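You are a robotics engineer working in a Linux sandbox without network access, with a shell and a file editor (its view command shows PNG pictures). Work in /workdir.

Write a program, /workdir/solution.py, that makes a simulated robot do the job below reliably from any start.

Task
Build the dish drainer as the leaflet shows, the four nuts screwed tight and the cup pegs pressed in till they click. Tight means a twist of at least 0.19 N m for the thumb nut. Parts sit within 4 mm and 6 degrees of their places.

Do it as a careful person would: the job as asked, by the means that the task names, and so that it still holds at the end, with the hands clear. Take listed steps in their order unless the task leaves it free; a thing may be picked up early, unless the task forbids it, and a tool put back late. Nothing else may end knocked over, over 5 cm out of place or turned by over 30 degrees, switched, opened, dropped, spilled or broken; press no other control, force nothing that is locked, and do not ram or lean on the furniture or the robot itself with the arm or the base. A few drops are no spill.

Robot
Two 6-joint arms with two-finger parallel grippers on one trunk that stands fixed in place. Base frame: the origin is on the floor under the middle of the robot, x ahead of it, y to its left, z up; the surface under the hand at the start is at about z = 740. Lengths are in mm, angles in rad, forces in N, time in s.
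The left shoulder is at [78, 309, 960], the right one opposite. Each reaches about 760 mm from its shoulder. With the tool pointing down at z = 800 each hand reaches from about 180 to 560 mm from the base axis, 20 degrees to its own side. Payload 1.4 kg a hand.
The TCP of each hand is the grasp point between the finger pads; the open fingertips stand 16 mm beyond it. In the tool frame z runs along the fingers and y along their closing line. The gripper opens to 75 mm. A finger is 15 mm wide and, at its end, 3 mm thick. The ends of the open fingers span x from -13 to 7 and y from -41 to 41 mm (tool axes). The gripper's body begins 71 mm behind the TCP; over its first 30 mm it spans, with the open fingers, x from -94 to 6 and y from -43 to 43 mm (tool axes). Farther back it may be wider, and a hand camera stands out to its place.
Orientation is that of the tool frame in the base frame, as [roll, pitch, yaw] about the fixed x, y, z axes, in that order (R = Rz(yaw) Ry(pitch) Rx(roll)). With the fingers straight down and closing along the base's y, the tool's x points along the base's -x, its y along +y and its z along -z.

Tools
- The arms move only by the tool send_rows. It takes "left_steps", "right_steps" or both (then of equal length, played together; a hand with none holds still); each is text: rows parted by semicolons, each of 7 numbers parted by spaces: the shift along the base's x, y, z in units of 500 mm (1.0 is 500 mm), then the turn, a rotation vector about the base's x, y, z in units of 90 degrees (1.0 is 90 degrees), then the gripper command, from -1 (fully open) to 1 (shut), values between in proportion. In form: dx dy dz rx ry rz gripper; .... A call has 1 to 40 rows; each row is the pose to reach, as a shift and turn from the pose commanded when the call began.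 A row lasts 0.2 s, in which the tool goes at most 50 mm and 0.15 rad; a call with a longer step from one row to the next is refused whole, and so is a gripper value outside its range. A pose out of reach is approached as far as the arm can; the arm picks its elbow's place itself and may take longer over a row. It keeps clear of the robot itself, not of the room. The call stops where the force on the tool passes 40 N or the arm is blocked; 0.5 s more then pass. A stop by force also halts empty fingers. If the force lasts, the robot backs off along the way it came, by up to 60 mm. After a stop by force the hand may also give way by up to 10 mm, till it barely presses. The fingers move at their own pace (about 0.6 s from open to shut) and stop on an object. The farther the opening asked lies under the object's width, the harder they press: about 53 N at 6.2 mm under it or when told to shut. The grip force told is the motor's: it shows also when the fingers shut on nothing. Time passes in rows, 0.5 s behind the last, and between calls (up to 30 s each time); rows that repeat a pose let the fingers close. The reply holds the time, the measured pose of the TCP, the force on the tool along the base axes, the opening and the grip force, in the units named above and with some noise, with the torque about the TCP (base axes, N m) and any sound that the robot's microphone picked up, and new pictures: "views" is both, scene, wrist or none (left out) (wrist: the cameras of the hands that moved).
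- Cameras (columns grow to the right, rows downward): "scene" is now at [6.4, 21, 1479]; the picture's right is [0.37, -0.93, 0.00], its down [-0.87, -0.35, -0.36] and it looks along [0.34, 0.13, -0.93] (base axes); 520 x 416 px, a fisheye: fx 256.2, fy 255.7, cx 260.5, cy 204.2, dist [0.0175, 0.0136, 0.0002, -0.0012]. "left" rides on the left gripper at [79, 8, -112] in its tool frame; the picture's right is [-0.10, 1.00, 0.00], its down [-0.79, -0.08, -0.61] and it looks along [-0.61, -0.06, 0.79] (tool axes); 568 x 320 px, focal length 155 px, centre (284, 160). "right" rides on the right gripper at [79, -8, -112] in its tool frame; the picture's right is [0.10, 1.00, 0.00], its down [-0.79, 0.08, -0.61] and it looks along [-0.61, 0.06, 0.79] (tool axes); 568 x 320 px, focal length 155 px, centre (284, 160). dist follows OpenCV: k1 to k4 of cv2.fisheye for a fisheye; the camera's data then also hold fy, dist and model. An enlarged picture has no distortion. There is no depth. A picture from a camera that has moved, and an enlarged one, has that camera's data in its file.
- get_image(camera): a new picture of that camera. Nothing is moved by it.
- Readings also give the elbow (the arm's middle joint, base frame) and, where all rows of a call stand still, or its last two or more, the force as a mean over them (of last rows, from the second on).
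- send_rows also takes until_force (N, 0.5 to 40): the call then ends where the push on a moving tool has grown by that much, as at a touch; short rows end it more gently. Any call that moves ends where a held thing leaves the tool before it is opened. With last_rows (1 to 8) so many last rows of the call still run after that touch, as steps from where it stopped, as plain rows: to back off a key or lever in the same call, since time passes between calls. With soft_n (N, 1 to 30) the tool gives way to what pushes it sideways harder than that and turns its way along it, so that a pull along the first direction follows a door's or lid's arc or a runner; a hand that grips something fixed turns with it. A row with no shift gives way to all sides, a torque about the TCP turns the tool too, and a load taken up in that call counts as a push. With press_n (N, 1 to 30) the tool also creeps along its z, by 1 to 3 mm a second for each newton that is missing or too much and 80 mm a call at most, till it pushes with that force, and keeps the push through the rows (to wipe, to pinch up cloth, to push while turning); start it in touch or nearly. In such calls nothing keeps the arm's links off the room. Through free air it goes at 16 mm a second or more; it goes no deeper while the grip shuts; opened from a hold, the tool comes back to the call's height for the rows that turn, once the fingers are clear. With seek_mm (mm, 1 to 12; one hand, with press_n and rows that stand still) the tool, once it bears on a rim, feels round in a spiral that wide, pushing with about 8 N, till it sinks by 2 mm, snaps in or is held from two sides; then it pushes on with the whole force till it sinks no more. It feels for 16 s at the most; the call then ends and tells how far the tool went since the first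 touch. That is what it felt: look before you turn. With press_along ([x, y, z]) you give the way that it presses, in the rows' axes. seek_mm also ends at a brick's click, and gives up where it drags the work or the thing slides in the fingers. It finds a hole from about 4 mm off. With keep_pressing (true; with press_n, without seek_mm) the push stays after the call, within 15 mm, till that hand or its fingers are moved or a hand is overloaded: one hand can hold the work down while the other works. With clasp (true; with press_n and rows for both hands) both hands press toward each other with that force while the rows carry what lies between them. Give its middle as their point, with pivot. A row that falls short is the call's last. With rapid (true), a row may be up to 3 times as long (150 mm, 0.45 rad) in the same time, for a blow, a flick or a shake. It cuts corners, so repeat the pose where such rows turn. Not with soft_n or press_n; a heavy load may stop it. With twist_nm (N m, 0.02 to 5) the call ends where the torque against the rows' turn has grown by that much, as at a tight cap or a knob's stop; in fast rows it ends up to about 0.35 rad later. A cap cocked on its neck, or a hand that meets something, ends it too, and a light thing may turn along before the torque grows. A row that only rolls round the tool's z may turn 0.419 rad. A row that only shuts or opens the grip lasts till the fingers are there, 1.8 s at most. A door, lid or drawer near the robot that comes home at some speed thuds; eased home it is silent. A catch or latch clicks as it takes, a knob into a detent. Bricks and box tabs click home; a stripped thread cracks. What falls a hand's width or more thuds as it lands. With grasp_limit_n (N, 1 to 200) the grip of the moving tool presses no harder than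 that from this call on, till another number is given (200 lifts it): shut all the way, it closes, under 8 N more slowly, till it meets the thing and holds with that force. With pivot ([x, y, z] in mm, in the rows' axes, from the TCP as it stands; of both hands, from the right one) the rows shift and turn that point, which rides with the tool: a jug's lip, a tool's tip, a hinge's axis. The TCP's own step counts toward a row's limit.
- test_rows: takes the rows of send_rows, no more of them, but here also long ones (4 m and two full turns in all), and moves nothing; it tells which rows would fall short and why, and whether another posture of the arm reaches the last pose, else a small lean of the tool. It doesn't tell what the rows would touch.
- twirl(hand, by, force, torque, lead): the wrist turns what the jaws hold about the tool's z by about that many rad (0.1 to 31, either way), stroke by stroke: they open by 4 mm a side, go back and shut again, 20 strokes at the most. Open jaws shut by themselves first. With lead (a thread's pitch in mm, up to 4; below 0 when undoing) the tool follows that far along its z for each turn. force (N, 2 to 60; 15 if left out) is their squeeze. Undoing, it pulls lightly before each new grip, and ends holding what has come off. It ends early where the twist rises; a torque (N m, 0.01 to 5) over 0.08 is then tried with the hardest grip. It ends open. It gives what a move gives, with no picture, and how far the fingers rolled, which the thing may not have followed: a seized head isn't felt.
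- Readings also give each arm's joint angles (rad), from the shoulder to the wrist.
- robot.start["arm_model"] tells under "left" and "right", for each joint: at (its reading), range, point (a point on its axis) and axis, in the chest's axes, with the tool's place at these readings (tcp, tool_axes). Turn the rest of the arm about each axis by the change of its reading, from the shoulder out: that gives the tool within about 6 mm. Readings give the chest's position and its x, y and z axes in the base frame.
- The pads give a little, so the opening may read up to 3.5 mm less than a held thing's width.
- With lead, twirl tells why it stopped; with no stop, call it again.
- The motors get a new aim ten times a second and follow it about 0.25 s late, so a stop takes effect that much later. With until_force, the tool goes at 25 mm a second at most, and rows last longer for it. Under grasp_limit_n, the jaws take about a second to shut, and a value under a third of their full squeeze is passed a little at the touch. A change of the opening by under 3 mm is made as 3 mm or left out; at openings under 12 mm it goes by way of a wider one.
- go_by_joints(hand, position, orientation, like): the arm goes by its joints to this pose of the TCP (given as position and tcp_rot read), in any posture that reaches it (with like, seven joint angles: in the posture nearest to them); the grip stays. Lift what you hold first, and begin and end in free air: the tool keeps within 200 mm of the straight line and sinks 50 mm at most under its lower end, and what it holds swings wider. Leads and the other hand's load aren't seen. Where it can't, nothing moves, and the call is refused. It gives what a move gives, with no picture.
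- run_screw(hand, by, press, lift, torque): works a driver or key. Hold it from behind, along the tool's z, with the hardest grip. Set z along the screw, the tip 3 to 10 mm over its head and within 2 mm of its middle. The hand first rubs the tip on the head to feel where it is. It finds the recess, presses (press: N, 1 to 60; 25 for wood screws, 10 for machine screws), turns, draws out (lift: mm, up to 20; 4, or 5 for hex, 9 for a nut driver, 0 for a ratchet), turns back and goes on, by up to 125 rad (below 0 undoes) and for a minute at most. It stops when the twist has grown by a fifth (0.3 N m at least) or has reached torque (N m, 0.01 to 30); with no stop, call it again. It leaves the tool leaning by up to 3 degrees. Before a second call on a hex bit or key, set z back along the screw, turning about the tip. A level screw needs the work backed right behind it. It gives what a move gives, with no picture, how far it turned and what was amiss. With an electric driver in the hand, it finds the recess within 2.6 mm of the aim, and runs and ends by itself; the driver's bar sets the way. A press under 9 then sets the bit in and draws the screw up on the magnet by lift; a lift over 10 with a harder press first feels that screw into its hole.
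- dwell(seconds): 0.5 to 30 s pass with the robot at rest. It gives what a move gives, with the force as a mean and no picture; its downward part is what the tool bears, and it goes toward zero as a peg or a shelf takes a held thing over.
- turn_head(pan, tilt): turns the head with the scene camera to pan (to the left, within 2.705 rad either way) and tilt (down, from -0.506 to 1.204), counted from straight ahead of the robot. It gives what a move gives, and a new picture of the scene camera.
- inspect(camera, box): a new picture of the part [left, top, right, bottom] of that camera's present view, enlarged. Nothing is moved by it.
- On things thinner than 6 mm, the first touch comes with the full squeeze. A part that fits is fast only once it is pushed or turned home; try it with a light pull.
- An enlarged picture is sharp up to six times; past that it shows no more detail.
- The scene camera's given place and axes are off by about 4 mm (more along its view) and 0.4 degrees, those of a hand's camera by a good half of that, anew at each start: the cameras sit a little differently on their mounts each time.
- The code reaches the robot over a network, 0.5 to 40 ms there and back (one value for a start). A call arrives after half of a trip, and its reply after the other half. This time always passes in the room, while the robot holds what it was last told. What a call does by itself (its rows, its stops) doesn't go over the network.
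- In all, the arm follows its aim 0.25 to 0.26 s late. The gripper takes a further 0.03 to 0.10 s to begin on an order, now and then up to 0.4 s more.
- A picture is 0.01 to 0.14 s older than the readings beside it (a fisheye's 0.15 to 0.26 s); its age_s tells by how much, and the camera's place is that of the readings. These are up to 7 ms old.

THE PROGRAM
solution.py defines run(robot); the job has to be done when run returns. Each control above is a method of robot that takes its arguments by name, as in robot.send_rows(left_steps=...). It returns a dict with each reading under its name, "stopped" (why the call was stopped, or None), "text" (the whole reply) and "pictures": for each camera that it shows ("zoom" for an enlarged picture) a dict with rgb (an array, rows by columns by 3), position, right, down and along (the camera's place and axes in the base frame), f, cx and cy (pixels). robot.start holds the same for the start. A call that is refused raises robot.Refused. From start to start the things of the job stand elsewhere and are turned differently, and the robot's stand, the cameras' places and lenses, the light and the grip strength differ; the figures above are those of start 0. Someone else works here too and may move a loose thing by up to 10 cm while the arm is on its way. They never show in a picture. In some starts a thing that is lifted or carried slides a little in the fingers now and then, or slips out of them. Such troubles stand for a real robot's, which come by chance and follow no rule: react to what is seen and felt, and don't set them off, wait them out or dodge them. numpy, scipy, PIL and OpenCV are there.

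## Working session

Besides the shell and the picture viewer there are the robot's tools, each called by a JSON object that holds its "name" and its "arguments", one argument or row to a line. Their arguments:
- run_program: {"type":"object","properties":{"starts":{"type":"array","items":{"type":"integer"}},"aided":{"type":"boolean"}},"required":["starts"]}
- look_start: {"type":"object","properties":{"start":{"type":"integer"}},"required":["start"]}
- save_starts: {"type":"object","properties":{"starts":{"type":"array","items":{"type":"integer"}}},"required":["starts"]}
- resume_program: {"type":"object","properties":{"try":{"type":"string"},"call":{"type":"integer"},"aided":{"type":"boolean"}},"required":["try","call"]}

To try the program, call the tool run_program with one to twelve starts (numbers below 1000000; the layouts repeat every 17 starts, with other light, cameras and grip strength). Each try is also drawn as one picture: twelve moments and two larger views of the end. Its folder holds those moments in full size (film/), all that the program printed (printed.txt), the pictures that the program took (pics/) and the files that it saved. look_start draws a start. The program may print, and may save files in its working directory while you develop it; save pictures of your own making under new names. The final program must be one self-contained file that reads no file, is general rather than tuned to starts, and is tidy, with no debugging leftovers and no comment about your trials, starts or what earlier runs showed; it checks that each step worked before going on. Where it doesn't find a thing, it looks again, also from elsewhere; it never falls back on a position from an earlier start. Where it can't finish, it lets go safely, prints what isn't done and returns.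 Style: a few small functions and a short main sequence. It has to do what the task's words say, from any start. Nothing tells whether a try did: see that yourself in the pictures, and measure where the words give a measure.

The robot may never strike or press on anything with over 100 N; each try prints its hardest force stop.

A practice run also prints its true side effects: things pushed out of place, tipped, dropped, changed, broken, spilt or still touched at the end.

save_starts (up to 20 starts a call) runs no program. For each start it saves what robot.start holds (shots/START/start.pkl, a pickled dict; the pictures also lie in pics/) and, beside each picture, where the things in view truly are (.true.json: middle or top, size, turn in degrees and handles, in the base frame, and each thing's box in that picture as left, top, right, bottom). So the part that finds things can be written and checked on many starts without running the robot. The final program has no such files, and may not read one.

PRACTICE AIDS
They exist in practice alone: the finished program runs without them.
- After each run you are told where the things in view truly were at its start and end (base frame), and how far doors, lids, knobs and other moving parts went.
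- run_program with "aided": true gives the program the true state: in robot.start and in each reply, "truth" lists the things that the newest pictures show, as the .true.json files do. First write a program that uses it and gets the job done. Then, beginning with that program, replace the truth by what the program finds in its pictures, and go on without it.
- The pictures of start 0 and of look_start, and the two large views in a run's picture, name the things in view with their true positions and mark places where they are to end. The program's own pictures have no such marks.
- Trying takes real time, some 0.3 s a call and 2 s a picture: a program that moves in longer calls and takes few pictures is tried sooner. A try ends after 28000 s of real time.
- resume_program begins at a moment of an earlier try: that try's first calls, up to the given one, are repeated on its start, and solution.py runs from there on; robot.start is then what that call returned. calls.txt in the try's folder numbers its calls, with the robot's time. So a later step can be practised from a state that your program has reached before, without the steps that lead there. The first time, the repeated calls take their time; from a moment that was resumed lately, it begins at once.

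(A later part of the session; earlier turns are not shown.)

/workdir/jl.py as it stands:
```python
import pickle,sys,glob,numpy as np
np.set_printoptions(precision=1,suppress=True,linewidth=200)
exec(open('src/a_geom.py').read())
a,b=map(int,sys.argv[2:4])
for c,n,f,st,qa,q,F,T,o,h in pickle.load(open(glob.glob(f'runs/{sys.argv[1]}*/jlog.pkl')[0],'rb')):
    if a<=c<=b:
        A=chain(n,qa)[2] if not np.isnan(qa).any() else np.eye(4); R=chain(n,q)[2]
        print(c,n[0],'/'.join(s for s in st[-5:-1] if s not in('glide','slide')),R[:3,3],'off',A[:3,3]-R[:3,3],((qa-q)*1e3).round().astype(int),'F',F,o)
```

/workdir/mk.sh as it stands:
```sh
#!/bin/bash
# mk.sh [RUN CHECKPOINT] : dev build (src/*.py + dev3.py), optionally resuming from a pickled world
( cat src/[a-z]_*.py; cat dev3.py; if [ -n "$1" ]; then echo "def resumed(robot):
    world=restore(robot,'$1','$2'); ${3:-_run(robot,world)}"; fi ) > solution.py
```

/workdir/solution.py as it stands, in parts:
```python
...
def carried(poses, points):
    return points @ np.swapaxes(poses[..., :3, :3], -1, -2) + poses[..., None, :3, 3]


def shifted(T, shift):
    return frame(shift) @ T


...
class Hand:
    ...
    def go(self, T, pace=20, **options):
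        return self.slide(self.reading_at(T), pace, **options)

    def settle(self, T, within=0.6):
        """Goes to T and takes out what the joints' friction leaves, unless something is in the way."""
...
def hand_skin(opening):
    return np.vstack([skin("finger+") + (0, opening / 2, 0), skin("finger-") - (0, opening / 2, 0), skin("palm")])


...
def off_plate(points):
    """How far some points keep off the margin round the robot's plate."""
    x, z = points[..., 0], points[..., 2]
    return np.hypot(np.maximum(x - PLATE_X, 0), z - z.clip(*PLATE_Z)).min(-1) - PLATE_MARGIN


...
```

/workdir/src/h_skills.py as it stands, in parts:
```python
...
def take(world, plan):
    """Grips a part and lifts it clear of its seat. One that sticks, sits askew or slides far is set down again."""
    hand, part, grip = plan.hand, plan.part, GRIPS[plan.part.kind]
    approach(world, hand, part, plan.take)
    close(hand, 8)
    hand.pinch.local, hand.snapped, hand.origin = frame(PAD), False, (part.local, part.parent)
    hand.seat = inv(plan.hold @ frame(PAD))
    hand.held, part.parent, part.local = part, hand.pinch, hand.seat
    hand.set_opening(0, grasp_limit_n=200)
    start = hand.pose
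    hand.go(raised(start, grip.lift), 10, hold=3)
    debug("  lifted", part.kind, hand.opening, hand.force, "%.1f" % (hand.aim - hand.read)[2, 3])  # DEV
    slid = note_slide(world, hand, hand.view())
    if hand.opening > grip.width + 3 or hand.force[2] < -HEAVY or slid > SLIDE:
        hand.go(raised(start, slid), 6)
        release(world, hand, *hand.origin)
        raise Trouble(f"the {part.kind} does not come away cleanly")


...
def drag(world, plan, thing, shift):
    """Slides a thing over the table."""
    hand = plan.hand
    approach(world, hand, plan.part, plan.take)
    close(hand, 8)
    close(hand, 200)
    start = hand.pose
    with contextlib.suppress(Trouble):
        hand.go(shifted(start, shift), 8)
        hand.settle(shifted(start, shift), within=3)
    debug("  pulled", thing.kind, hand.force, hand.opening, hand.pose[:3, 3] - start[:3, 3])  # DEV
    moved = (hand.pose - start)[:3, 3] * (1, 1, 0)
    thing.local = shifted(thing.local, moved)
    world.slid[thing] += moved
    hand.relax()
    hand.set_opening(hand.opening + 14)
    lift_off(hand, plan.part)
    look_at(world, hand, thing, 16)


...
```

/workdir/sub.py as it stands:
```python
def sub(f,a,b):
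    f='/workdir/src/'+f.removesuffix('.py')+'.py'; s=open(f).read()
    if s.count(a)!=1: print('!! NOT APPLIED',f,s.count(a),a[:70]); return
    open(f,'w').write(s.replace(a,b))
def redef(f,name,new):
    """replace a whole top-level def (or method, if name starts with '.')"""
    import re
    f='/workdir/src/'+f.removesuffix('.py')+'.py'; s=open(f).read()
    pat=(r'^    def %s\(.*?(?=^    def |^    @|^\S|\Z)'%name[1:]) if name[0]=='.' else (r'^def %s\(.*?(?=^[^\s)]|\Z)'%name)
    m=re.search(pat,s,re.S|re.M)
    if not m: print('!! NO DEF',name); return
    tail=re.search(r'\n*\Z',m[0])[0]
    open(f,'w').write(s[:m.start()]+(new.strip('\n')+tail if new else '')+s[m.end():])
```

```bash
cd /workdir && cp bak_068/f_plan.py src/f_plan.py 2>/dev/null || cp bak_068/src/f_plan.py src/f_plan.py; diff -r bak_068 src | head -40; grep CHECKPOINT runs/068_start221/debug.txt; ./mk.sh 068_start221 rail "[STEPS.pop(k) for k in list(STEPS)[1:]]; _run(robot,world)"; tail -3 solution.py; python -c "import ast;ast.parse(open('solution.py').read())"
```

```text
diff -r bak_068/d_hand.py src/d_hand.py
135,136c135,139
<         """Stops pressing on whatever the hand touches."""
<         self.slide(raised(self.read, lift))
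---
>         """Stops pressing on whatever the hand touches; without turning, where the robot's body is in the way of that."""
>         try:
>             self.slide(raised(self.read, lift))
>         except Trouble:
>             self.slide(frame(self.read[:3, 3] + lift * UP, self.aim[:3, :3]))
diff -r bak_068/h_skills.py src/h_skills.py
379c379,380
<     hand.relax()
---
>     with contextlib.suppress(Trouble):
>         hand.relax()
CHECKPOINT rail 103
    return w
def resumed(robot):
    world=restore(robot,'068_start221','rail'); [STEPS.pop(k) for k in list(STEPS)[1:]]; _run(robot,world)
```

{"name": "resume_program", "arguments": {
  "try": "068_start221",
  "call": 103,
  "aided": true
}}

```text
start 221: the program ran to its end; ended at 465 s after 221 calls; force stops 0; side effects: none; picture: runs/069_start221/film.png
truly, at the start (base frame, mm): drainer base middle [475.0, -50.0, 761.0], turned -90.0 degrees; drainer rail middle [548.0, 180.0, 750.0], turned 0.0 degrees; drainer rail middle [256.0, 239.0, 750.0], turned 91.0 degrees; tall hoop middle [508.0, -306.0, 806.0], turned 0.0 degrees; tall hoop middle [466.0, -307.0, 806.0], turned 0.0 degrees; tall hoop middle [424.0, -307.0, 806.0], turned 0.0 degrees; low hoop middle [382.0, -307.0, 788.0], turned 0.0 degrees; low hoop middle [340.0, -307.0, 788.0], turned 0.0 degrees; low hoop middle [298.0, -308.0, 788.0], turned 0.0 degrees; cutlery pot middle [519.0, -424.0, 780.0], turned -160.0 degrees; pot divider middle [634.0, -321.0, 790.0], turned 112.0 degrees; thumb nut middle [648.0, -67.0, 747.0], turned -29.0 degrees; thumb nut middle [357.0, 166.0, 747.0], turned 50.0 degrees; thumb nut middle [277.0, 22.0, 747.0], turned 33.0 degrees; thumb nut middle [272.0, -151.0, 747.0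], turned 106.0 degrees; cup peg middle [407.0, 302.0, 795.0], turned -89.0 degrees
truly, at the end (base frame, mm): drainer base middle [415.0, -14.0, 761.0], turned -90.0 degrees; drainer rail middle [493.0, -14.0, 759.0], turned -90.0 degrees; drainer rail middle [413.0, -14.0, 759.0], turned 90.0 degrees; tall hoop middle [508.0, -306.0, 806.0], turned 0.0 degrees; tall hoop middle [466.0, -307.0, 806.0], turned 0.0 degrees; tall hoop middle [424.0, -307.0, 806.0], turned 0.0 degrees; low hoop middle [382.0, -307.0, 788.0], turned 0.0 degrees; low hoop middle [340.0, -307.0, 788.0], turned 0.0 degrees; low hoop middle [298.0, -308.0, 788.0], turned 0.0 degrees; cutlery pot middle [519.0, -424.0, 780.0], turned -160.0 degrees; pot divider middle [634.0, -321.0, 790.0], turned 112.0 degrees; thumb nut middle [648.0, -67.0, 747.0], turned -29.0 degrees; thumb nut middle [357.0, 166.0, 747.0], turned 50.0 degrees; thumb nut middle [277.0, 22.0, 747.0], turned 33.0 degrees; thumb nut middle [272.0, -151.0, 747.0], turned 106.0 degrees; cup peg middle [407.0, 302.0, 795.0], turned -89.0 degrees
Setback: the rail is not where it was
The drainer is built.
real time 187
```

```bash
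cd /workdir && grep -h -E "SHORT|SETBACK|shift|pulled|RESYNC" runs/069_start221/debug.txt | cut -c1-220 | head -12; python jl.py 069_start221 195 208
```

```text
shift [-60.  40.   0.] base 1.8503717077085948e-15
  pulled base [ 3.8 -5.2 -2.9] 3.7 [-60.9  39.7  -0.4]
SETBACK the rail is not where it was ['<lambda>', 'build', 'do_step', 'add_next', '<genexpr>', 'add_part', 'carry', 'take', 'approach', 'g', 'look_at'] 200
shift [0. 0. 0.] base inf
196 l move/go [402.4  54.4 899.6] off [-0.3  0.2  0.8] [-1 -2  0  2 -3 -5] F [ 3.1 -1.5 -0.6] 29.9
197 l travel/move/swing [404.5 241.9 859.2] off [-0.   0.7  0.8] [-2 -2  0  2  0 -2] F [ 2.5 -1.7 -1.3] 35.9
198 l move/go [252.8 240.3 784.7] off [1.5 0.4 0.3] [ 0  3 -5  1  5  3] F [ 2.4 -0.6 -2.1] 35.9
199 l approach/g/look_at/view [252.8 240.3 784.7] off [1.5 0.4 0.3] [ 0  3 -5  1  5  3] F [ 2.5  0.  -1.1] 35.9
201 l back_off/relax [252.  240.  784.6] off [0.8 0.3 0.1] [-1  3 -4  2  2 -3] F [-0.3  0.2 -0.4] 35.9
202 l back_off/go [251.4 239.8 824.2] off [0.5 0.3 0.7] [-2  0 -4  4  0  2] F [ 0.6  0.1 -1.8] 35.9
203 r back_off/relax [ 116.5 -526.5 1018.1] off [ 0.3 -0.   0. ] [ 1  1 -1  1  1  2] F [ 0.8 -1.   1.5] 60.1
204 l move/go [290.8 240.  844.8] off [ 0.8  0.2 -0.7] [-4  4 -1 -2 -4 -8] F [-1.6 -0.3  0.7] 35.9
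206 l park/move/swing [ 153.8  535.6 1040.3] off [-0.4  0.   0.4] [-4 -5  3 -3 -2  3] F [ 0.4 -1.8 -2.3] 35.9
207 l move/go [ 114.7  535.4 1021.5] off [-0.5  0.3 -0.7] [-4 -2  4 -5 -3 -5] F [1.  2.1 1.6] 35.9
```

```bash
cd /workdir && ./mk.sh 068_start221 rail "slide_aside(world,world.base,np.array([-140.,-20,0])); park(world,world.hands[1])"; tail -2 solution.py; python -c "import ast;ast.parse(open('solution.py').read())"
```

```text
def resumed(robot):
    world=restore(robot,'068_start221','rail'); slide_aside(world,world.base,np.array([-140.,-20,0])); park(world,world.hands[1])
```

{"name": "resume_program", "arguments": {
  "try": "068_start221",
  "call": 103,
  "aided": true
}}

```text
start 221: the program ran to its end; ended at 342 s after 137 calls; force stops 0; side effects: none; picture: runs/070_start221/film.png
truly, at the start (base frame, mm): drainer base middle [475.0, -50.0, 761.0], turned -90.0 degrees; drainer rail middle [548.0, 180.0, 750.0], turned 0.0 degrees; drainer rail middle [256.0, 239.0, 750.0], turned 91.0 degrees; tall hoop middle [508.0, -306.0, 806.0], turned 0.0 degrees; tall hoop middle [466.0, -307.0, 806.0], turned 0.0 degrees; tall hoop middle [424.0, -307.0, 806.0], turned 0.0 degrees; low hoop middle [382.0, -307.0, 788.0], turned 0.0 degrees; low hoop middle [340.0, -307.0, 788.0], turned 0.0 degrees; low hoop middle [298.0, -308.0, 788.0], turned 0.0 degrees; cutlery pot middle [519.0, -424.0, 780.0], turned -160.0 degrees; pot divider middle [634.0, -321.0, 790.0], turned 112.0 degrees; thumb nut middle [648.0, -67.0, 747.0], turned -29.0 degrees; thumb nut middle [357.0, 166.0, 747.0], turned 50.0 degrees; thumb nut middle [277.0, 22.0, 747.0], turned 33.0 degrees; thumb nut middle [272.0, -151.0, 747.0], turned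 106.0 degrees; cup peg middle [407.0, 302.0, 795.0], turned -89.0 degrees
truly, at the end (base frame, mm): drainer base middle [358.0, -73.0, 761.0], turned -93.0 degrees; drainer rail middle [548.0, 180.0, 750.0], turned 0.0 degrees; drainer rail middle [256.0, 239.0, 750.0], turned 91.0 degrees; tall hoop middle [508.0, -306.0, 806.0], turned 0.0 degrees; tall hoop middle [466.0, -307.0, 806.0], turned 0.0 degrees; tall hoop middle [424.0, -307.0, 806.0], turned 0.0 degrees; low hoop middle [382.0, -307.0, 788.0], turned 0.0 degrees; low hoop middle [340.0, -307.0, 788.0], turned 0.0 degrees; low hoop middle [298.0, -308.0, 788.0], turned 0.0 degrees; cutlery pot middle [519.0, -424.0, 780.0], turned -160.0 degrees; pot divider middle [634.0, -321.0, 790.0], turned 112.0 degrees; thumb nut middle [357.0, 166.0, 747.0], turned 50.0 degrees; thumb nut middle [322.0, 248.0, 747.0], turned 107.0 degrees; thumb nut middle [379.0, -411.0, 747.0], turned 91.0 degrees; cup peg middle [407.0, 302.0, 795.0], turned -89.0 degrees; cup peg middle [462.0, 304.0, 795.0], turned -89.0 degrees
real time 95
```

```bash
cd /workdir && grep -h -E "SHORT|SETBACK|shift|pulled|RESYNC" runs/070_start221/debug.txt | cut -c1-220 | head -12; python jl.py 070_start221 192 240 | tail -14
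```

```text
shift [-140.  -20.    0.] base 1.3015989269421946
SHORT : row 1 (row 1: the arm would meet the robot's body; short by 4.0 mm and 0.0 rad) 209
  pulled base [18.4  1.1  8.3] 4.0 [-133.8  -19.3    1.9]
SHORT : row 1 (row 1: the arm would meet the robot's body; short by 9.0 mm and 0.035 rad) 210
204 r drag/go [ 274.2 -217.9  764. ] off [-9.7 -1.8  0.6] [  7   0   0  37 -12 -46] F [ 6.3 -0.7 -0.8] 3.7
205 r drag/settle [ 274.3 -217.9  763.9] off [-9.8 -1.8  0.7] [  7  -1   0  37 -12 -46] F [3.4 0.4 0. ] 3.7
206 r resumed/slide_aside/drag/settle [ 272.3 -218.5  764.7] off [-11.8  -2.6   0.5] [  7  -2   4  40 -12 -46] F [11.6 -1.4  0.6] 3.7
207 r resumed/slide_aside/drag/settle [ 271.6 -218.8  765.6] off [-15.1  -3.3  -0.5] [  7   0   9  44 -13 -42] F [15.1  0.9  2.8] 4.0
208 r resumed/slide_aside/drag/settle [ 270.8 -218.9  765.8] off [-18.3  -3.9  -1.5] [  8  -3  19  40 -14 -37] F [18.   1.4  7.3] 4.0
209 r resumed/slide_aside/drag/settle [ 270.8 -218.9  765.7] off [-18.4  -3.9  -1.4] [  9  -3  20  40 -14 -37] F [18.4  1.1  8.3] 4.0
210 r drag/relax [ 270.8 -218.9  765.7] off [-18.   -3.8  -1.4] [  8  -3  19  39 -14 -36] F [18.4  1.3  7.1] 4.0
211 r drag/relax [ 277.2 -219.2  765.2] off [-6.4  0.3  0.5] [  4  -5   7  14 -19 -37] F [-3.2 -1.8 -1.4] 3.7
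212 r resumed/slide_aside/drag/set_opening [ 272.6 -219.7  765.6] off [-1.8  0.8  0.1] [ 3 -5  7 -3 -5 -4] F [-0.3 -0.4 -1.8] 17.8
213 r lift_off/go [ 273.6 -219.2  798.1] off [-0.9 -0.1  0.9] [ 1 -7  3  2  1  4] F [ 0.1 -0.7 -2.2] 17.8
214 r drag/g/look_at/view [ 273.6 -219.2  798.1] off [-0.9 -0.1  0.9] [ 1 -7  3  2  1  4] F [-0.1 -0.1 -2.3] 17.8
216 r move/go [ 326.8 -218.8  873.1] off [-0.7 -0.  -0.1] [-3  0  1  1 -6 -5] F [-2.7  0.4 -0.8] 17.8
217 r park/move/swing [ 205.7 -528.2 1062.6] off [-2.1 -0.5  0. ] [-7 -2  2  1 -1 -4] F [-0.3  2.  -3.2] 17.8
218 r move/go [ 117.9 -525.7 1018. ] off [-0.9 -1.  -0.1] [ -9  -4   4  -7 -10 -11] F [ 0.6 -1.8  1.5] 17.8
```

```bash
cd /workdir && cat > e1.py <<'EOF'
exec(open('sub.py').read())
sub('h_skills','''    """Slides a thing over the table."""
''','''    """Slides a thing over the table. Under the base's load the wrist runs ahead, so that pull ends well short of the robot's plate."""
''')
sub('h_skills','''    start = hand.pose
    with contextlib.suppress(Trouble):
        hand.go(shifted(start, shift), 8)
        hand.settle(shifted(start, shift), within=3)
''','''    start, end = hand.pose, shifted(hand.pose, shift)
    while thing is world.base and end[0, 3] < start[0, 3] - 20 and off_plate(carried(end, hand_skin(0))) < 12:
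        end = shifted(end, (2, 0, 0))
    with contextlib.suppress(Trouble):
        hand.go(end, 8)
        hand.settle(end, within=3)
''')
EOF
python e1.py; ./mk.sh 068_start221 rail "slide_aside(world,world.base,np.array([-140.,-20,0])); park(world,world.hands[1])"; python -c "import ast;ast.parse(open('solution.py').read())"; sed -n '/^def drag/,/^def slide_aside/p' src/h_skills.py
```

```text
def drag(world, plan, thing, shift):
    """Slides a thing over the table. Under the base's load the wrist runs ahead, so that pull ends well short of the robot's plate."""
    hand = plan.hand
    approach(world, hand, plan.part, plan.take)
    close(hand, 8)
    close(hand, 200)
    start, end = hand.pose, shifted(hand.pose, shift)
    while thing is world.base and end[0, 3] < start[0, 3] - 20 and off_plate(carried(end, hand_skin(0))) < 12:
        end = shifted(end, (2, 0, 0))
    with contextlib.suppress(Trouble):
        hand.go(end, 8)
        hand.settle(end, within=3)
    debug("  pulled", thing.kind, hand.force, hand.opening, hand.pose[:3, 3] - start[:3, 3])  # DEV
    moved = (hand.pose - start)[:3, 3] * (1, 1, 0)
    thing.local = shifted(thing.local, moved)
    world.slid[thing] += moved
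    hand.relax()
    hand.set_opening(hand.opening + 14)
    lift_off(hand, plan.part)
    look_at(world, hand, thing, 16)


def slide_aside(world, thing, shift):
```

```bash
cd /workdir && ./mk.sh && python -c "import ast;ast.parse(open('solution.py').read())" && (timeout 200 python dry.py 0 & timeout 200 python dry.py 11; wait) && rm -rf bak_071 && cp -r src bak_071
```

```text
0 53s 1014s ~nut0.4 ~nut0.8 |S(-140,-20)1.6 l0.7 l0.1 | l0.0 (10,156) r0.0 (0,156) r0.5 (0,132) r1.8 (0,120) | r0.2 r0.1 r0.1 | r2.6 r0.0 r0.0 | l0.0 l0.0 l0.0 | r0.0 | r0.9
11 58s 1061s ~nut0.3 ~nut0.3 |S(-130,10)0.0 l0.1 l0.0 | r0.0 (0,156) r0.0 (0,156) r0.0 (0,156) l0.0 (0,156) | Xinf R0.7 hoopS(-23,24)0.0 r0.5 Xinf R2.6 ~div0.8 hoopS(-62,0)0.0 r0.1 r1.4 hoopS(65,-11)0.0 | r2.6 r0.0 r0.0 | l0.0 l0.0 l0.0 | r1.1 | r0.0
```

{"name": "run_program", "arguments": {
  "starts": [238,239,240,241,242,243,244,245,246,247,248,249],
  "aided": false
}}

```text
start 238: the program ran to its end; ended at 3322 s after 1748 calls; force stops 0; side effects: none; picture: runs/071_start238/film.png
truly, at the start (base frame, mm): drainer base middle [475.0, -50.0, 761.0], turned -90.0 degrees; drainer rail middle [548.0, 180.0, 750.0], turned 0.0 degrees; drainer rail middle [256.0, 239.0, 750.0], turned 91.0 degrees; tall hoop middle [508.0, -306.0, 806.0], turned 0.0 degrees; tall hoop middle [466.0, -307.0, 806.0], turned 0.0 degrees; tall hoop middle [424.0, -307.0, 806.0], turned 0.0 degrees; low hoop middle [382.0, -307.0, 788.0], turned 0.0 degrees; low hoop middle [340.0, -307.0, 788.0], turned 0.0 degrees; low hoop middle [298.0, -308.0, 788.0], turned 0.0 degrees; cutlery pot middle [519.0, -424.0, 780.0], turned -160.0 degrees; pot divider middle [634.0, -321.0, 790.0], turned 112.0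 degrees; thumb nut middle [648.0, -67.0, 747.0], turned -29.0 degrees; thumb nut middle [357.0, 166.0, 747.0], turned 50.0 degrees; thumb nut middle [277.0, 22.0, 747.0], turned 33.0 degrees; thumb nut middle [272.0, -151.0, 747.0], turned 106.0 degrees; cup peg middle [407.0, 302.0, 795.0], turned -89.0 degrees
truly, at the end (base frame, mm): drainer base middle [357.0, -56.0, 761.0], turned -92.0 degrees; drainer rail middle [356.0, -56.0, 759.0], turned -92.0 degrees; drainer rail middle [435.0, -59.0, 759.0], turned 88.0 degrees; tall hoop middle [396.0, -41.0, 810.0], turned 88.0 degrees; tall hoop middle [397.0, -6.0, 810.0], turned -92.0 degrees; tall hoop middle [398.0, 29.0, 810.0], turned 88.0 degrees; low hoop middle [394.0, -75.0, 792.0], turned -92.0 degrees; low hoop middle [393.0, -109.0, 792.0], turned -92.0 degrees; low hoop middle [392.0, -143.0, 792.0], turned -92.0 degrees; cutlery pot middle [288.0, -153.0, 789.0], turned 54.0 degrees; pot divider middle [287.0, -153.0, 803.0], turned 87.0 degrees; thumb nut middle [431.0, -184.0, 776.0], turned -121.0 degrees; thumb nut middle [440.0, 66.0, 776.0], turned 48.0 degrees; thumb nut middle [351.0, -181.0, 776.0], turned 131.0 degrees; thumb nut middle [360.0, 69.0, 776.0], turned -64.0 degrees; cup peg middle [293.0, -9.0, 799.0], turned -77.0 degrees
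Setback: the rail is not where it was
Setback: the nut is not where it was
The drainer is built.
real time 2516

start 239: the program ran to its end; ended at 3253 s after 1695 calls; force stops 0; side effects: none; picture: runs/071_start239/film.png
truly, at the start (base frame, mm): drainer base middle [505.0, -83.0, 761.0], turned -91.0 degrees; drainer rail middle [454.0, 111.0, 750.0], turned 2.0 degrees; drainer rail middle [445.0, 158.0, 750.0], turned 0.0 degrees; tall hoop middle [542.0, -337.0, 806.0], turned -3.0 degrees; tall hoop middle [500.0, -335.0, 806.0], turned -3.0 degrees; tall hoop middle [458.0, -333.0, 806.0], turned -3.0 degrees; low hoop middle [416.0, -330.0, 788.0], turned -3.0 degrees; low hoop middle [374.0, -328.0, 788.0], turned -3.0 degrees; low hoop middle [332.0, -326.0, 788.0], turned -3.0 degrees; cutlery pot middle [610.0, -414.0, 780.0], turned 2.0 degrees; pot divider middle [435.0, -479.0, 790.0], turned 97.0 degrees; thumb nut middle [341.0, -33.0, 747.0], turned 12.0 degrees; thumb nut middle [289.0, -200.0, 747.0], turned -22.0 degrees; thumb nut middle [274.0, -335.0, 747.0], turned 119.0 degrees; thumb nut middle [311.0, -481.0, 747.0], turned 58.0 degrees; cup peg middle [392.0, 230.0, 795.0], turned -52.0 degrees
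truly, at the end (base frame, mm): drainer base middle [366.0, -73.0, 761.0], turned -91.0 degrees; drainer rail middle [365.0, -72.0, 759.0], turned -91.0 degrees; drainer rail middle [445.0, -75.0, 759.0], turned -91.0 degrees; tall hoop middle [406.0, -57.0, 810.0], turned -91.0 degrees; tall hoop middle [405.0, -24.0, 810.0], turned -91.0 degrees; tall hoop middle [407.0, 11.0, 810.0], turned 89.0 degrees; low hoop middle [403.0, -125.0, 792.0], turned -91.0 degrees; low hoop middle [403.0, -159.0, 793.0], turned -91.0 degrees; low hoop middle [404.0, -91.0, 792.0], turned -92.0 degrees; cutlery pot middle [298.0, -171.0, 789.0], turned -49.0 degrees; pot divider middle [298.0, -173.0, 803.0], turned -91.0 degrees; thumb nut middle [447.0, 50.0, 776.0], turned -168.0 degrees; thumb nut middle [367.0, 52.0, 776.0], turned -177.0 degrees; thumb nut middle [361.0, -197.0, 776.0], turned -22.0 degrees; thumb nut middle [441.0, -199.0, 776.0], turned -102.0 degrees; cup peg middle [300.0, -91.0, 799.0], turned 118.0 degrees
The drainer is built.
real time 2503

start 240: the program ran to its end; ended at 3317 s after 1769 calls; force stops 0; side effects: none; picture: runs/071_start240/film.png
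truly, at the start (base frame, mm): drainer base middle [552.0, 50.0, 761.0], turned -92.0 degrees; drainer rail middle [482.0, 238.0, 750.0], turned 0.0 degrees; drainer rail middle [561.0, 310.0, 750.0], turned 4.0 degrees; tall hoop middle [590.0, -221.0, 806.0], turned -2.0 degrees; tall hoop middle [548.0, -220.0, 806.0], turned -2.0 degrees; tall hoop middle [506.0, -219.0, 806.0], turned -2.0 degrees; low hoop middle [464.0, -217.0, 788.0], turned -2.0 degrees; low hoop middle [422.0, -216.0, 788.0], turned -2.0 degrees; low hoop middle [380.0, -215.0, 788.0], turned -2.0 degrees; cutlery pot middle [541.0, -378.0, 780.0], turned -54.0 degrees; pot divider middle [350.0, -358.0, 790.0], turned 76.0 degrees; thumb nut middle [416.0, 391.0, 747.0], turned -15.0 degrees; thumb nut middle [391.0, 126.0, 747.0], turned -94.0 degrees; thumb nut middle [333.0, -98.0, 747.0], turned 57.0 degrees; thumb nut middle [321.0, -275.0, 747.0], turned -46.0 degrees; cup peg middle [488.0, 409.0, 795.0], turned -97.0 degrees
truly, at the end (base frame, mm): drainer base middle [403.0, 8.0, 761.0], turned -96.0 degrees; drainer rail middle [401.0, 8.0, 759.0], turned -96.0 degrees; drainer rail middle [481.0, 0.0, 759.0], turned -96.0 degrees; tall hoop middle [443.0, 22.0, 810.0], turned -96.0 degrees; tall hoop middle [446.0, 55.0, 810.0], turned -96.0 degrees; tall hoop middle [449.0, 88.0, 810.0], turned -96.0 degrees; low hoop middle [439.0, -13.0, 792.0], turned -96.0 degrees; low hoop middle [436.0, -47.0, 792.0], turned -96.0 degrees; low hoop middle [433.0, -81.0, 792.0], turned -96.0 degrees; cutlery pot middle [327.0, -85.0, 789.0], turned 152.0 degrees; pot divider middle [328.0, -84.0, 803.0], turned 84.0 degrees; thumb nut middle [493.0, 125.0, 776.0], turned -35.0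 degrees; thumb nut middle [414.0, 133.0, 776.0], turned 171.0 degrees; thumb nut middle [468.0, -124.0, 776.0], turned 14.0 degrees; thumb nut middle [389.0, -116.0, 776.0], turned 178.0 degrees; cup peg middle [336.0, -5.0, 799.0], turned -110.0 degrees
The drainer is built.
real time 2601

start 241: the program ran to its end; ended at 3539 s after 1905 calls; force stops 0; side effects: none; picture: runs/071_start241/film.png
truly, at the start (base frame, mm): drainer base middle [547.0, -23.0, 761.0], turned 174.0 degrees; drainer rail middle [496.0, 196.0, 750.0], turned -3.0 degrees; drainer rail middle [453.0, 273.0, 750.0], turned 0.0 degrees; tall hoop middle [661.0, -277.0, 806.0], turned -6.0 degrees; tall hoop middle [619.0, -273.0, 806.0], turned -6.0 degrees; tall hoop middle [578.0, -268.0, 806.0], turned -6.0 degrees; low hoop middle [536.0, -264.0, 788.0], turned -6.0 degrees; low hoop middle [494.0, -260.0, 788.0], turned -6.0 degrees; low hoop middle [452.0, -256.0, 788.0], turned -6.0 degrees; cutlery pot middle [495.0, -388.0, 780.0], turned -101.0 degrees; pot divider middle [356.0, -291.0, 790.0], turned 177.0 degrees; thumb nut middle [335.0, -54.0, 747.0], turned -177.0 degrees; thumb nut middle [374.0, 144.0, 747.0], turned 166.0 degrees; thumb nut middle [317.0, 204.0, 747.0], turned -15.0 degrees; thumb nut middle [344.0, -157.0, 747.0], turned -153.0 degrees; cup peg middle [510.0, 345.0, 795.0], turned -81.0 degrees
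truly, at the end (base frame, mm): drainer base middle [440.0, 0.0, 761.0], turned 176.0 degrees; drainer rail middle [435.0, -78.0, 759.0], turned -4.0 degrees; drainer rail middle [440.0, 2.0, 759.0], turned -4.0 degrees; tall hoop middle [454.0, -39.0, 810.0], turned -4.0 degrees; tall hoop middle [488.0, -41.0, 810.0], turned -4.0 degrees; tall hoop middle [522.0, -43.0, 810.0], turned -4.0 degrees; low hoop middle [351.0, -32.0, 793.0], turned 176.0 degrees; low hoop middle [420.0, -37.0, 792.0], turned 176.0 degrees; low hoop middle [386.0, -34.0, 792.0], turned -4.0 degrees; cutlery pot middle [344.0, 74.0, 789.0], turned -4.0 degrees; pot divider middle [344.0, 75.0, 803.0], turned -4.0 degrees; thumb nut middle [559.0, -86.0, 776.0], turned 106.0 degrees; thumb nut middle [310.0, -69.0, 776.0], turned -42.0 degrees; thumb nut middle [564.0, -6.0, 776.0], turned -8.0 degrees; thumb nut middle [315.0, 11.0, 776.0], turned 159.0 degrees; cup peg middle [489.0, 63.0, 799.0], turned 86.0 degrees
Setback: the rail is not where it was
Setback: the rail is not where it was
The drainer is built.
real time 2715

start 242: the program ran to its end; ended at 3187 s after 1690 calls; force stops 0; side effects: none; picture: runs/071_start242/film.png
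truly, at the start (base frame, mm): drainer base middle [530.0, 57.0, 761.0], turned -83.0 degrees; drainer rail middle [457.0, 254.0, 750.0], turned 1.0 degrees; drainer rail middle [447.0, 299.0, 750.0], turned 0.0 degrees; tall hoop middle [532.0, -188.0, 806.0], turned -2.0 degrees; tall hoop middle [490.0, -186.0, 806.0], turned -2.0 degrees; tall hoop middle [448.0, -185.0, 806.0], turned -2.0 degrees; low hoop middle [406.0, -183.0, 788.0], turned -2.0 degrees; low hoop middle [364.0, -181.0, 788.0], turned -2.0 degrees; low hoop middle [322.0, -180.0, 788.0], turned -2.0 degrees; cutlery pot middle [495.0, -355.0, 780.0], turned 41.0 degrees; pot divider middle [374.0, -371.0, 790.0], turned -137.0 degrees; thumb nut middle [259.0, 305.0, 747.0], turned -92.0 degrees; thumb nut middle [275.0, 42.0, 747.0], turned 164.0 degrees; thumb nut middle [364.0, 156.0, 747.0], turned -48.0 degrees; thumb nut middle [332.0, 67.0, 747.0], turned -55.0 degrees; cup peg middle [355.0, 378.0, 795.0], turned -59.0 degrees
truly, at the end (base frame, mm): drainer base middle [362.0, 39.0, 761.0], turned -86.0 degrees; drainer rail middle [440.0, 43.0, 759.0], turned -87.0 degrees; drainer rail middle [361.0, 39.0, 759.0], turned -87.0 degrees; tall hoop middle [395.0, 126.0, 810.0], turned -86.0 degrees; tall hoop middle [399.0, 58.0, 810.0], turned -86.0 degrees; tall hoop middle [397.0, 92.0, 810.0], turned -86.0 degrees; low hoop middle [402.0, 24.0, 792.0], turned -86.0 degrees; low hoop middle [404.0, -10.0, 792.0], turned -86.0 degrees; low hoop middle [406.0, -44.0, 792.0], turned -86.0 degrees; cutlery pot middle [303.0, -65.0, 789.0], turned -107.0 degrees; pot divider middle [303.0, -66.0, 803.0], turned -86.0 degrees; thumb nut middle [433.0, 168.0, 776.0], turned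 -133.0 degrees; thumb nut middle [448.0, -81.0, 776.0], turned 135.0 degrees; thumb nut middle [353.0, 163.0, 776.0], turned -102.0 degrees; thumb nut middle [368.0, -86.0, 776.0], turned -33.0 degrees; cup peg middle [294.0, 80.0, 799.0], turned -53.0 degrees
The drainer is built.
real time 2424

start 243: the program ran to its end; ended at 3133 s after 1658 calls; force stops 0; side effects: none; picture: runs/071_start243/film.png
truly, at the start (base frame, mm): drainer base middle [529.0, 60.0, 761.0], turned -89.0 degrees; drainer rail middle [492.0, 256.0, 750.0], turned -1.0 degrees; drainer rail middle [665.0, 315.0, 750.0], turned 173.0 degrees; tall hoop middle [585.0, -195.0, 806.0], turned 0.0 degrees; tall hoop middle [543.0, -195.0, 806.0], turned 0.0 degrees; tall hoop middle [501.0, -195.0, 806.0], turned 0.0 degrees; low hoop middle [459.0, -195.0, 788.0], turned 0.0 degrees; low hoop middle [417.0, -195.0, 788.0], turned 0.0 degrees; low hoop middle [375.0, -195.0, 788.0], turned 0.0 degrees; cutlery pot middle [503.0, -333.0, 780.0], turned 152.0 degrees; pot divider middle [393.0, -315.0, 790.0], turned 2.0 degrees; thumb nut middle [321.0, 359.0, 747.0], turned 48.0 degrees; thumb nut middle [312.0, 275.0, 747.0], turned -56.0 degrees; thumb nut middle [433.0, 319.0, 747.0], turned 151.0 degrees; thumb nut middle [352.0, -39.0, 747.0], turned 135.0 degrees; cup peg middle [437.0, 437.0, 795.0], turned -93.0 degrees
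truly, at the end (base frame, mm): drainer base middle [384.0, 22.0, 761.0], turned -94.0 degrees; drainer rail middle [462.0, 17.0, 759.0], turned -93.0 degrees; drainer rail middle [382.0, 22.0, 759.0], turned 86.0 degrees; tall hoop middle [424.0, 37.0, 810.0], turned -93.0 degrees; tall hoop middle [425.0, 71.0, 810.0], turned -93.0 degrees; tall hoop middle [427.0, 105.0, 810.0], turned -93.0 degrees; low hoop middle [417.0, -65.0, 792.0], turned -94.0 degrees; low hoop middle [421.0, 2.0, 793.0], turned -93.0 degrees; low hoop middle [419.0, -32.0, 793.0], turned -93.0 degrees; cutlery pot middle [313.0, -73.0, 789.0], turned 34.0 degrees; pot divider middle [313.0, -74.0, 803.0], turned -94.0 degrees; thumb nut middle [375.0, -102.0, 776.0], turned -176.0 degrees; thumb nut middle [470.0, 142.0, 776.0], turned -1.0 degrees; thumb nut middle [454.0, -107.0, 776.0], turned 0.0 degrees; thumb nut middle [390.0, 147.0, 776.0], turned 19.0 degrees; cup peg middle [321.0, 72.0, 799.0], turned -79.0 degrees
The drainer is built.
real time 2363

start 244: the program ran to its end; ended at 4357 s after 2198 calls; force stops 0; side effects: none; picture: runs/071_start244/film.png
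truly, at the start (base frame, mm): drainer base middle [506.0, 8.0, 761.0], turned 83.0 degrees; drainer rail middle [482.0, 211.0, 750.0], turned -1.0 degrees; drainer rail middle [471.0, 265.0, 750.0], turned -1.0 degrees; tall hoop middle [488.0, -247.0, 806.0], turned 5.0 degrees; tall hoop middle [446.0, -251.0, 806.0], turned 5.0 degrees; tall hoop middle [404.0, -255.0, 806.0], turned 5.0 degrees; low hoop middle [363.0, -258.0, 788.0], turned 5.0 degrees; low hoop middle [321.0, -262.0, 788.0], turned 5.0 degrees; low hoop middle [279.0, -266.0, 788.0], turned 5.0 degrees; cutlery pot middle [661.0, -256.0, 780.0], turned 179.0 degrees; pot divider middle [577.0, -293.0, 790.0], turned 172.0 degrees; thumb nut middle [285.0, 219.0, 747.0], turned -41.0 degrees; thumb nut middle [335.0, 151.0, 747.0], turned 7.0 degrees; thumb nut middle [340.0, 93.0, 747.0], turned 173.0 degrees; thumb nut middle [275.0, 53.0, 747.0], turned 79.0 degrees; cup peg middle [285.0, 344.0, 795.0], turned -73.0 degrees
truly, at the end (base frame, mm): drainer base middle [357.0, 3.0, 761.0], turned 82.0 degrees; drainer rail middle [280.0, 14.0, 759.0], turned -98.0 degrees; drainer rail middle [359.0, 3.0, 759.0], turned -98.0 degrees; tall hoop middle [308.0, -75.0, 810.0], turned -98.0 degrees; tall hoop middle [313.0, -42.0, 810.0], turned -98.0 degrees; tall hoop middle [317.0, -8.0, 810.0], turned -98.0 degrees; low hoop middle [332.0, 93.0, 792.0], turned 82.0 degrees; low hoop middle [327.0, 58.0, 793.0], turned -98.0 degrees; low hoop middle [322.0, 25.0, 792.0], turned -98.0 degrees; cutlery pot middle [437.0, 93.0, 789.0], turned -180.0 degrees; pot divider middle [438.0, 92.0, 803.0], turned -98.0 degrees; thumb nut middle [262.0, -109.0, 776.0], turned -44.0 degrees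; thumb nut middle [377.0, 127.0, 776.0], turned -121.0 degrees; thumb nut middle [341.0, -121.0, 776.0], turned -152.0 degrees; thumb nut middle [298.0, 138.0, 776.0], turned -90.0 degrees; cup peg middle [407.0, -115.0, 799.0], turned 138.0 degrees
Setback: the rail is not where it was
Setback: the rail is not where it was
Setback: the low hoop is not in the right hand
Setback: no low hoop is to be found
Setback: no low hoop is to be found
Setback: no low hoop is to be found
Setback: no hand can bring a low hoop to its place
Setback: no low hoop is to be found
Setback: no low hoop is to be found
Setback: no low hoop is to be found
Setback: no low hoop is to be found
The drainer is built.
real time 3306

start 245: the program ran to its end; ended at 3288 s after 1744 calls; force stops 0; side effects: none; picture: runs/071_start245/film.png
truly, at the start (base frame, mm): drainer base middle [454.0, -39.0, 761.0], turned -90.0 degrees; drainer rail middle [496.0, 149.0, 750.0], turned 2.0 degrees; drainer rail middle [435.0, 206.0, 750.0], turned 0.0 degrees; tall hoop middle [510.0, -281.0, 806.0], turned -2.0 degrees; tall hoop middle [468.0, -280.0, 806.0], turned -2.0 degrees; tall hoop middle [426.0, -279.0, 806.0], turned -2.0 degrees; low hoop middle [385.0, -278.0, 788.0], turned -2.0 degrees; low hoop middle [343.0, -276.0, 788.0], turned -2.0 degrees; low hoop middle [301.0, -275.0, 788.0], turned -2.0 degrees; cutlery pot middle [512.0, -418.0, 780.0], turned 32.0 degrees; pot divider middle [218.0, -196.0, 790.0], turned -175.0 degrees; thumb nut middle [298.0, 72.0, 747.0], turned 105.0 degrees; thumb nut middle [271.0, -72.0, 747.0], turned -85.0 degrees; thumb nut middle [229.0, 269.0, 747.0], turned 7.0 degrees; thumb nut middle [256.0, 124.0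, 747.0], turned 68.0 degrees; cup peg middle [338.0, 326.0, 795.0], turned -111.0 degrees
truly, at the end (base frame, mm): drainer base middle [362.0, -53.0, 761.0], turned -90.0 degrees; drainer rail middle [441.0, -53.0, 759.0], turned -90.0 degrees; drainer rail middle [361.0, -54.0, 759.0], turned -90.0 degrees; tall hoop middle [400.0, -37.0, 810.0], turned -90.0 degrees; tall hoop middle [400.0, -3.0, 810.0], turned 90.0 degrees; tall hoop middle [401.0, 32.0, 810.0], turned -90.0 degrees; low hoop middle [400.0, -139.0, 792.0], turned -90.0 degrees; low hoop middle [400.0, -105.0, 792.0], turned -90.0 degrees; low hoop middle [401.0, -72.0, 793.0], turned -90.0 degrees; cutlery pot middle [295.0, -152.0, 789.0], turned -116.0 degrees; pot divider middle [295.0, -153.0, 803.0], turned -90.0 degrees; thumb nut middle [360.0, -178.0, 776.0], turned 16.0 degrees; thumb nut middle [440.0, -179.0, 776.0], turned 172.0 degrees; thumb nut middle [441.0, 71.0, 776.0], turned -109.0 degrees; thumb nut middle [361.0, 72.0, 776.0], turned 10.0 degrees; cup peg middle [296.0, -73.0, 800.0], turned 119.0 degrees
The drainer is built.
real time 2602

start 246: the program ran to its end; ended at 3388 s after 1765 calls; force stops 0; side effects: none; picture: runs/071_start246/film.png
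truly, at the start (base frame, mm): drainer base middle [489.0, 100.0, 761.0], turned -94.0 degrees; drainer rail middle [453.0, 304.0, 750.0], turned 5.0 degrees; drainer rail middle [445.0, 358.0, 750.0], turned 0.0 degrees; tall hoop middle [580.0, -145.0, 806.0], turned -3.0 degrees; tall hoop middle [538.0, -143.0, 806.0], turned -3.0 degrees; tall hoop middle [496.0, -141.0, 806.0], turned -3.0 degrees; low hoop middle [454.0, -139.0, 788.0], turned -3.0 degrees; low hoop middle [412.0, -137.0, 788.0], turned -3.0 degrees; low hoop middle [370.0, -135.0, 788.0], turned -3.0 degrees; cutlery pot middle [294.0, 2.0, 780.0], turned -145.0 degrees; pot divider middle [419.0, -293.0, 790.0], turned -101.0 degrees; thumb nut middle [265.0, 292.0, 747.0], turned -149.0 degrees; thumb nut middle [285.0, 162.0, 747.0], turned 20.0 degrees; thumb nut middle [330.0, -245.0, 747.0], turned -78.0 degrees; thumb nut middle [293.0, -123.0, 747.0], turned -153.0 degrees; cup peg middle [486.0, 464.0, 795.0], turned -107.0 degrees
truly, at the end (base frame, mm): drainer base middle [364.0, 93.0, 761.0], turned -96.0 degrees; drainer rail middle [362.0, 93.0, 759.0], turned -96.0 degrees; drainer rail middle [441.0, 85.0, 759.0], turned -97.0 degrees; tall hoop middle [404.0, 105.0, 810.0], turned -96.0 degrees; tall hoop middle [407.0, 138.0, 810.0], turned -96.0 degrees; tall hoop middle [412.0, 174.0, 810.0], turned 84.0 degrees; low hoop middle [392.0, 4.0, 792.0], turned -96.0 degrees; low hoop middle [396.0, 38.0, 792.0], turned -96.0 degrees; low hoop middle [400.0, 72.0, 792.0], turned -97.0 degrees; cutlery pot middle [288.0, 1.0, 789.0], turned 114.0 degrees; pot divider middle [288.0, 0.0, 803.0], turned -96.0 degrees; thumb nut middle [348.0, -31.0, 776.0], turned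 -58.0 degrees; thumb nut middle [376.0, 217.0, 776.0], turned -107.0 degrees; thumb nut middle [427.0, -40.0, 776.0], turned 82.0 degrees; thumb nut middle [456.0, 208.0, 776.0], turned -98.0 degrees; cup peg middle [296.0, 81.0, 799.0], turned -127.0 degrees
Setback: the pot is not where it was
Setback: the rail is not where it was
The drainer is built.
real time 2615

start 247: the program ran to its end; ended at 3139 s after 1603 calls; force stops 0; side effects: none; picture: runs/071_start247/film.png
truly, at the start (base frame, mm): drainer base middle [364.0, 50.0, 761.0], turned -91.0 degrees; drainer rail middle [362.0, 249.0, 750.0], turned 5.0 degrees; drainer rail middle [362.0, 307.0, 750.0], turned 0.0 degrees; tall hoop middle [458.0, -193.0, 806.0], turned -2.0 degrees; tall hoop middle [416.0, -192.0, 806.0], turned -2.0 degrees; tall hoop middle [374.0, -191.0, 806.0], turned -2.0 degrees; low hoop middle [332.0, -189.0, 788.0], turned -2.0 degrees; low hoop middle [290.0, -188.0, 788.0], turned -2.0 degrees; low hoop middle [248.0, -187.0, 788.0], turned -2.0 degrees; cutlery pot middle [452.0, -372.0, 780.0], turned -141.0 degrees; pot divider middle [357.0, -316.0, 790.0], turned 48.0 degrees; thumb nut middle [260.0, 376.0, 747.0], turned -23.0 degrees; thumb nut middle [513.0, -74.0, 747.0], turned 123.0 degrees; thumb nut middle [181.0, -50.0, 747.0], turned 13.0 degrees; thumb nut middle [242.0, -363.0, 747.0], turned 21.0 degrees; cup peg middle [340.0, 385.0, 795.0], turned -77.0 degrees
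truly, at the end (base frame, mm): drainer base middle [363.0, 55.0, 761.0], turned -93.0 degrees; drainer rail middle [441.0, 50.0, 759.0], turned -93.0 degrees; drainer rail middle [361.0, 54.0, 759.0], turned -93.0 degrees; tall hoop middle [405.0, 103.0, 810.0], turned -93.0 degrees; tall hoop middle [402.0, 69.0, 810.0], turned -93.0 degrees; tall hoop middle [407.0, 137.0, 810.0], turned 87.0 degrees; low hoop middle [398.0, 1.0, 792.0], turned -93.0 degrees; low hoop middle [395.0, -32.0, 792.0], turned -94.0 degrees; low hoop middle [399.0, 34.0, 793.0], turned -93.0 degrees; cutlery pot middle [292.0, -42.0, 789.0], turned 58.0 degrees; pot divider middle [292.0, -43.0, 803.0], turned 87.0 degrees; thumb nut middle [449.0, 175.0, 776.0], turned 100.0 degrees; thumb nut middle [354.0, -70.0, 776.0], turned 47.0 degrees; thumb nut middle [369.0, 179.0, 776.0], turned -139.0 degrees; thumb nut middle [434.0, -75.0, 776.0], turned -135.0 degrees; cup peg middle [296.0, 39.0, 799.0], turned 176.0 degrees
The drainer is built.
real time 2496

start 248: the program ran to its end; ended at 3173 s after 1655 calls; force stops 0; side effects: none; picture: runs/071_start248/film.png
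truly, at the start (base frame, mm): drainer base middle [535.0, -16.0, 761.0], turned -87.0 degrees; drainer rail middle [535.0, 175.0, 750.0], turned 176.0 degrees; drainer rail middle [479.0, 238.0, 750.0], turned 5.0 degrees; tall hoop middle [533.0, -268.0, 806.0], turned 0.0 degrees; tall hoop middle [491.0, -268.0, 806.0], turned 0.0 degrees; tall hoop middle [449.0, -268.0, 806.0], turned 0.0 degrees; low hoop middle [407.0, -269.0, 788.0], turned 0.0 degrees; low hoop middle [365.0, -269.0, 788.0], turned 0.0 degrees; low hoop middle [323.0, -269.0, 788.0], turned 0.0 degrees; cutlery pot middle [758.0, -314.0, 780.0], turned 88.0 degrees; pot divider middle [374.0, -401.0, 790.0], turned -129.0 degrees; thumb nut middle [353.0, 27.0, 747.0], turned -125.0 degrees; thumb nut middle [333.0, -110.0, 747.0], turned -50.0 degrees; thumb nut middle [354.0, 167.0, 747.0], turned -27.0 degrees; thumb nut middle [635.0, -208.0, 747.0], turned -42.0 degrees; cup peg middle [342.0, 369.0, 795.0], turned -108.0 degrees
truly, at the end (base frame, mm): drainer base middle [388.0, -9.0, 761.0], turned -88.0 degrees; drainer rail middle [386.0, -9.0, 759.0], turned 92.0 degrees; drainer rail middle [466.0, -6.0, 759.0], turned -88.0 degrees; tall hoop middle [425.0, 10.0, 810.0], turned -87.0 degrees; tall hoop middle [424.0, 43.0, 810.0], turned -87.0 degrees; tall hoop middle [422.0, 76.0, 810.0], turned -88.0 degrees; low hoop middle [429.0, -91.0, 793.0], turned -88.0 degrees; low hoop middle [426.0, -25.0, 792.0], turned 92.0 degrees; low hoop middle [428.0, -57.0, 792.0], turned -88.0 degrees; cutlery pot middle [326.0, -111.0, 789.0], turned 157.0 degrees; pot divider middle [327.0, -112.0, 803.0], turned -87.0 degrees; thumb nut middle [381.0, 115.0, 776.0], turned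 143.0 degrees; thumb nut middle [471.0, -131.0, 776.0], turned -135.0 degrees; thumb nut middle [461.0, 119.0, 776.0], turned -39.0 degrees; thumb nut middle [391.0, -134.0, 776.0], turned -94.0 degrees; cup peg middle [323.0, -32.0, 799.0], turned 137.0 degrees
The drainer is built.
real time 2488

start 249: the program ran to its end; ended at 3675 s after 1962 calls; force stops 0; side effects: none; picture: runs/071_start249/film.png
truly, at the start (base frame, mm): drainer base middle [464.0, -30.0, 761.0], turned -89.0 degrees; drainer rail middle [439.0, 164.0, 750.0], turned 0.0 degrees; drainer rail middle [417.0, 234.0, 750.0], turned -1.0 degrees; tall hoop middle [633.0, -316.0, 806.0], turned 0.0 degrees; tall hoop middle [591.0, -316.0, 806.0], turned 0.0 degrees; tall hoop middle [549.0, -316.0, 806.0], turned 0.0 degrees; low hoop middle [507.0, -316.0, 788.0], turned 0.0 degrees; low hoop middle [465.0, -316.0, 788.0], turned 0.0 degrees; low hoop middle [423.0, -316.0, 788.0], turned 0.0 degrees; cutlery pot middle [634.0, -116.0, 780.0], turned -95.0 degrees; pot divider middle [342.0, -283.0, 790.0], turned -38.0 degrees; thumb nut middle [315.0, -124.0, 747.0], turned 85.0 degrees; thumb nut middle [268.0, -232.0, 747.0], turned -150.0 degrees; thumb nut middle [283.0, 50.0, 747.0], turned -124.0 degrees; thumb nut middle [377.0, -410.0, 747.0], turned 116.0 degrees; cup peg middle [432.0, 360.0, 795.0], turned -115.0 degrees
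truly, at the end (base frame, mm): drainer base middle [349.0, -13.0, 761.0], turned -88.0 degrees; drainer rail middle [347.0, -13.0, 759.0], turned -88.0 degrees; drainer rail middle [427.0, -11.0, 759.0], turned -88.0 degrees; tall hoop middle [386.0, 5.0, 810.0], turned 92.0 degrees; tall hoop middle [386.0, 39.0, 810.0], turned 92.0 degrees; tall hoop middle [384.0, 72.0, 810.0], turned 92.0 degrees; low hoop middle [391.0, -97.0, 792.0], turned -88.0 degrees; low hoop middle [389.0, -65.0, 793.0], turned -88.0 degrees; low hoop middle [388.0, -29.0, 792.0], turned -88.0 degrees; cutlery pot middle [287.0, -117.0, 789.0], turned 11.0 degrees; pot divider middle [287.0, -117.0, 803.0], turned 92.0 degrees; thumb nut middle [343.0, 111.0, 776.0], turned 92.0 degrees; thumb nut middle [352.0, -138.0, 776.0], turned 76.0 degrees; thumb nut middle [423.0, 114.0, 776.0], turned -103.0 degrees; thumb nut middle [432.0, -135.0, 776.0], turned 139.0 degrees; cup peg middle [279.0, 94.0, 800.0], turned -103.0 degrees
Setback: the rail is not where it was
Setback: the low hoop does not come away cleanly
The drainer is built.
real time 2819
```

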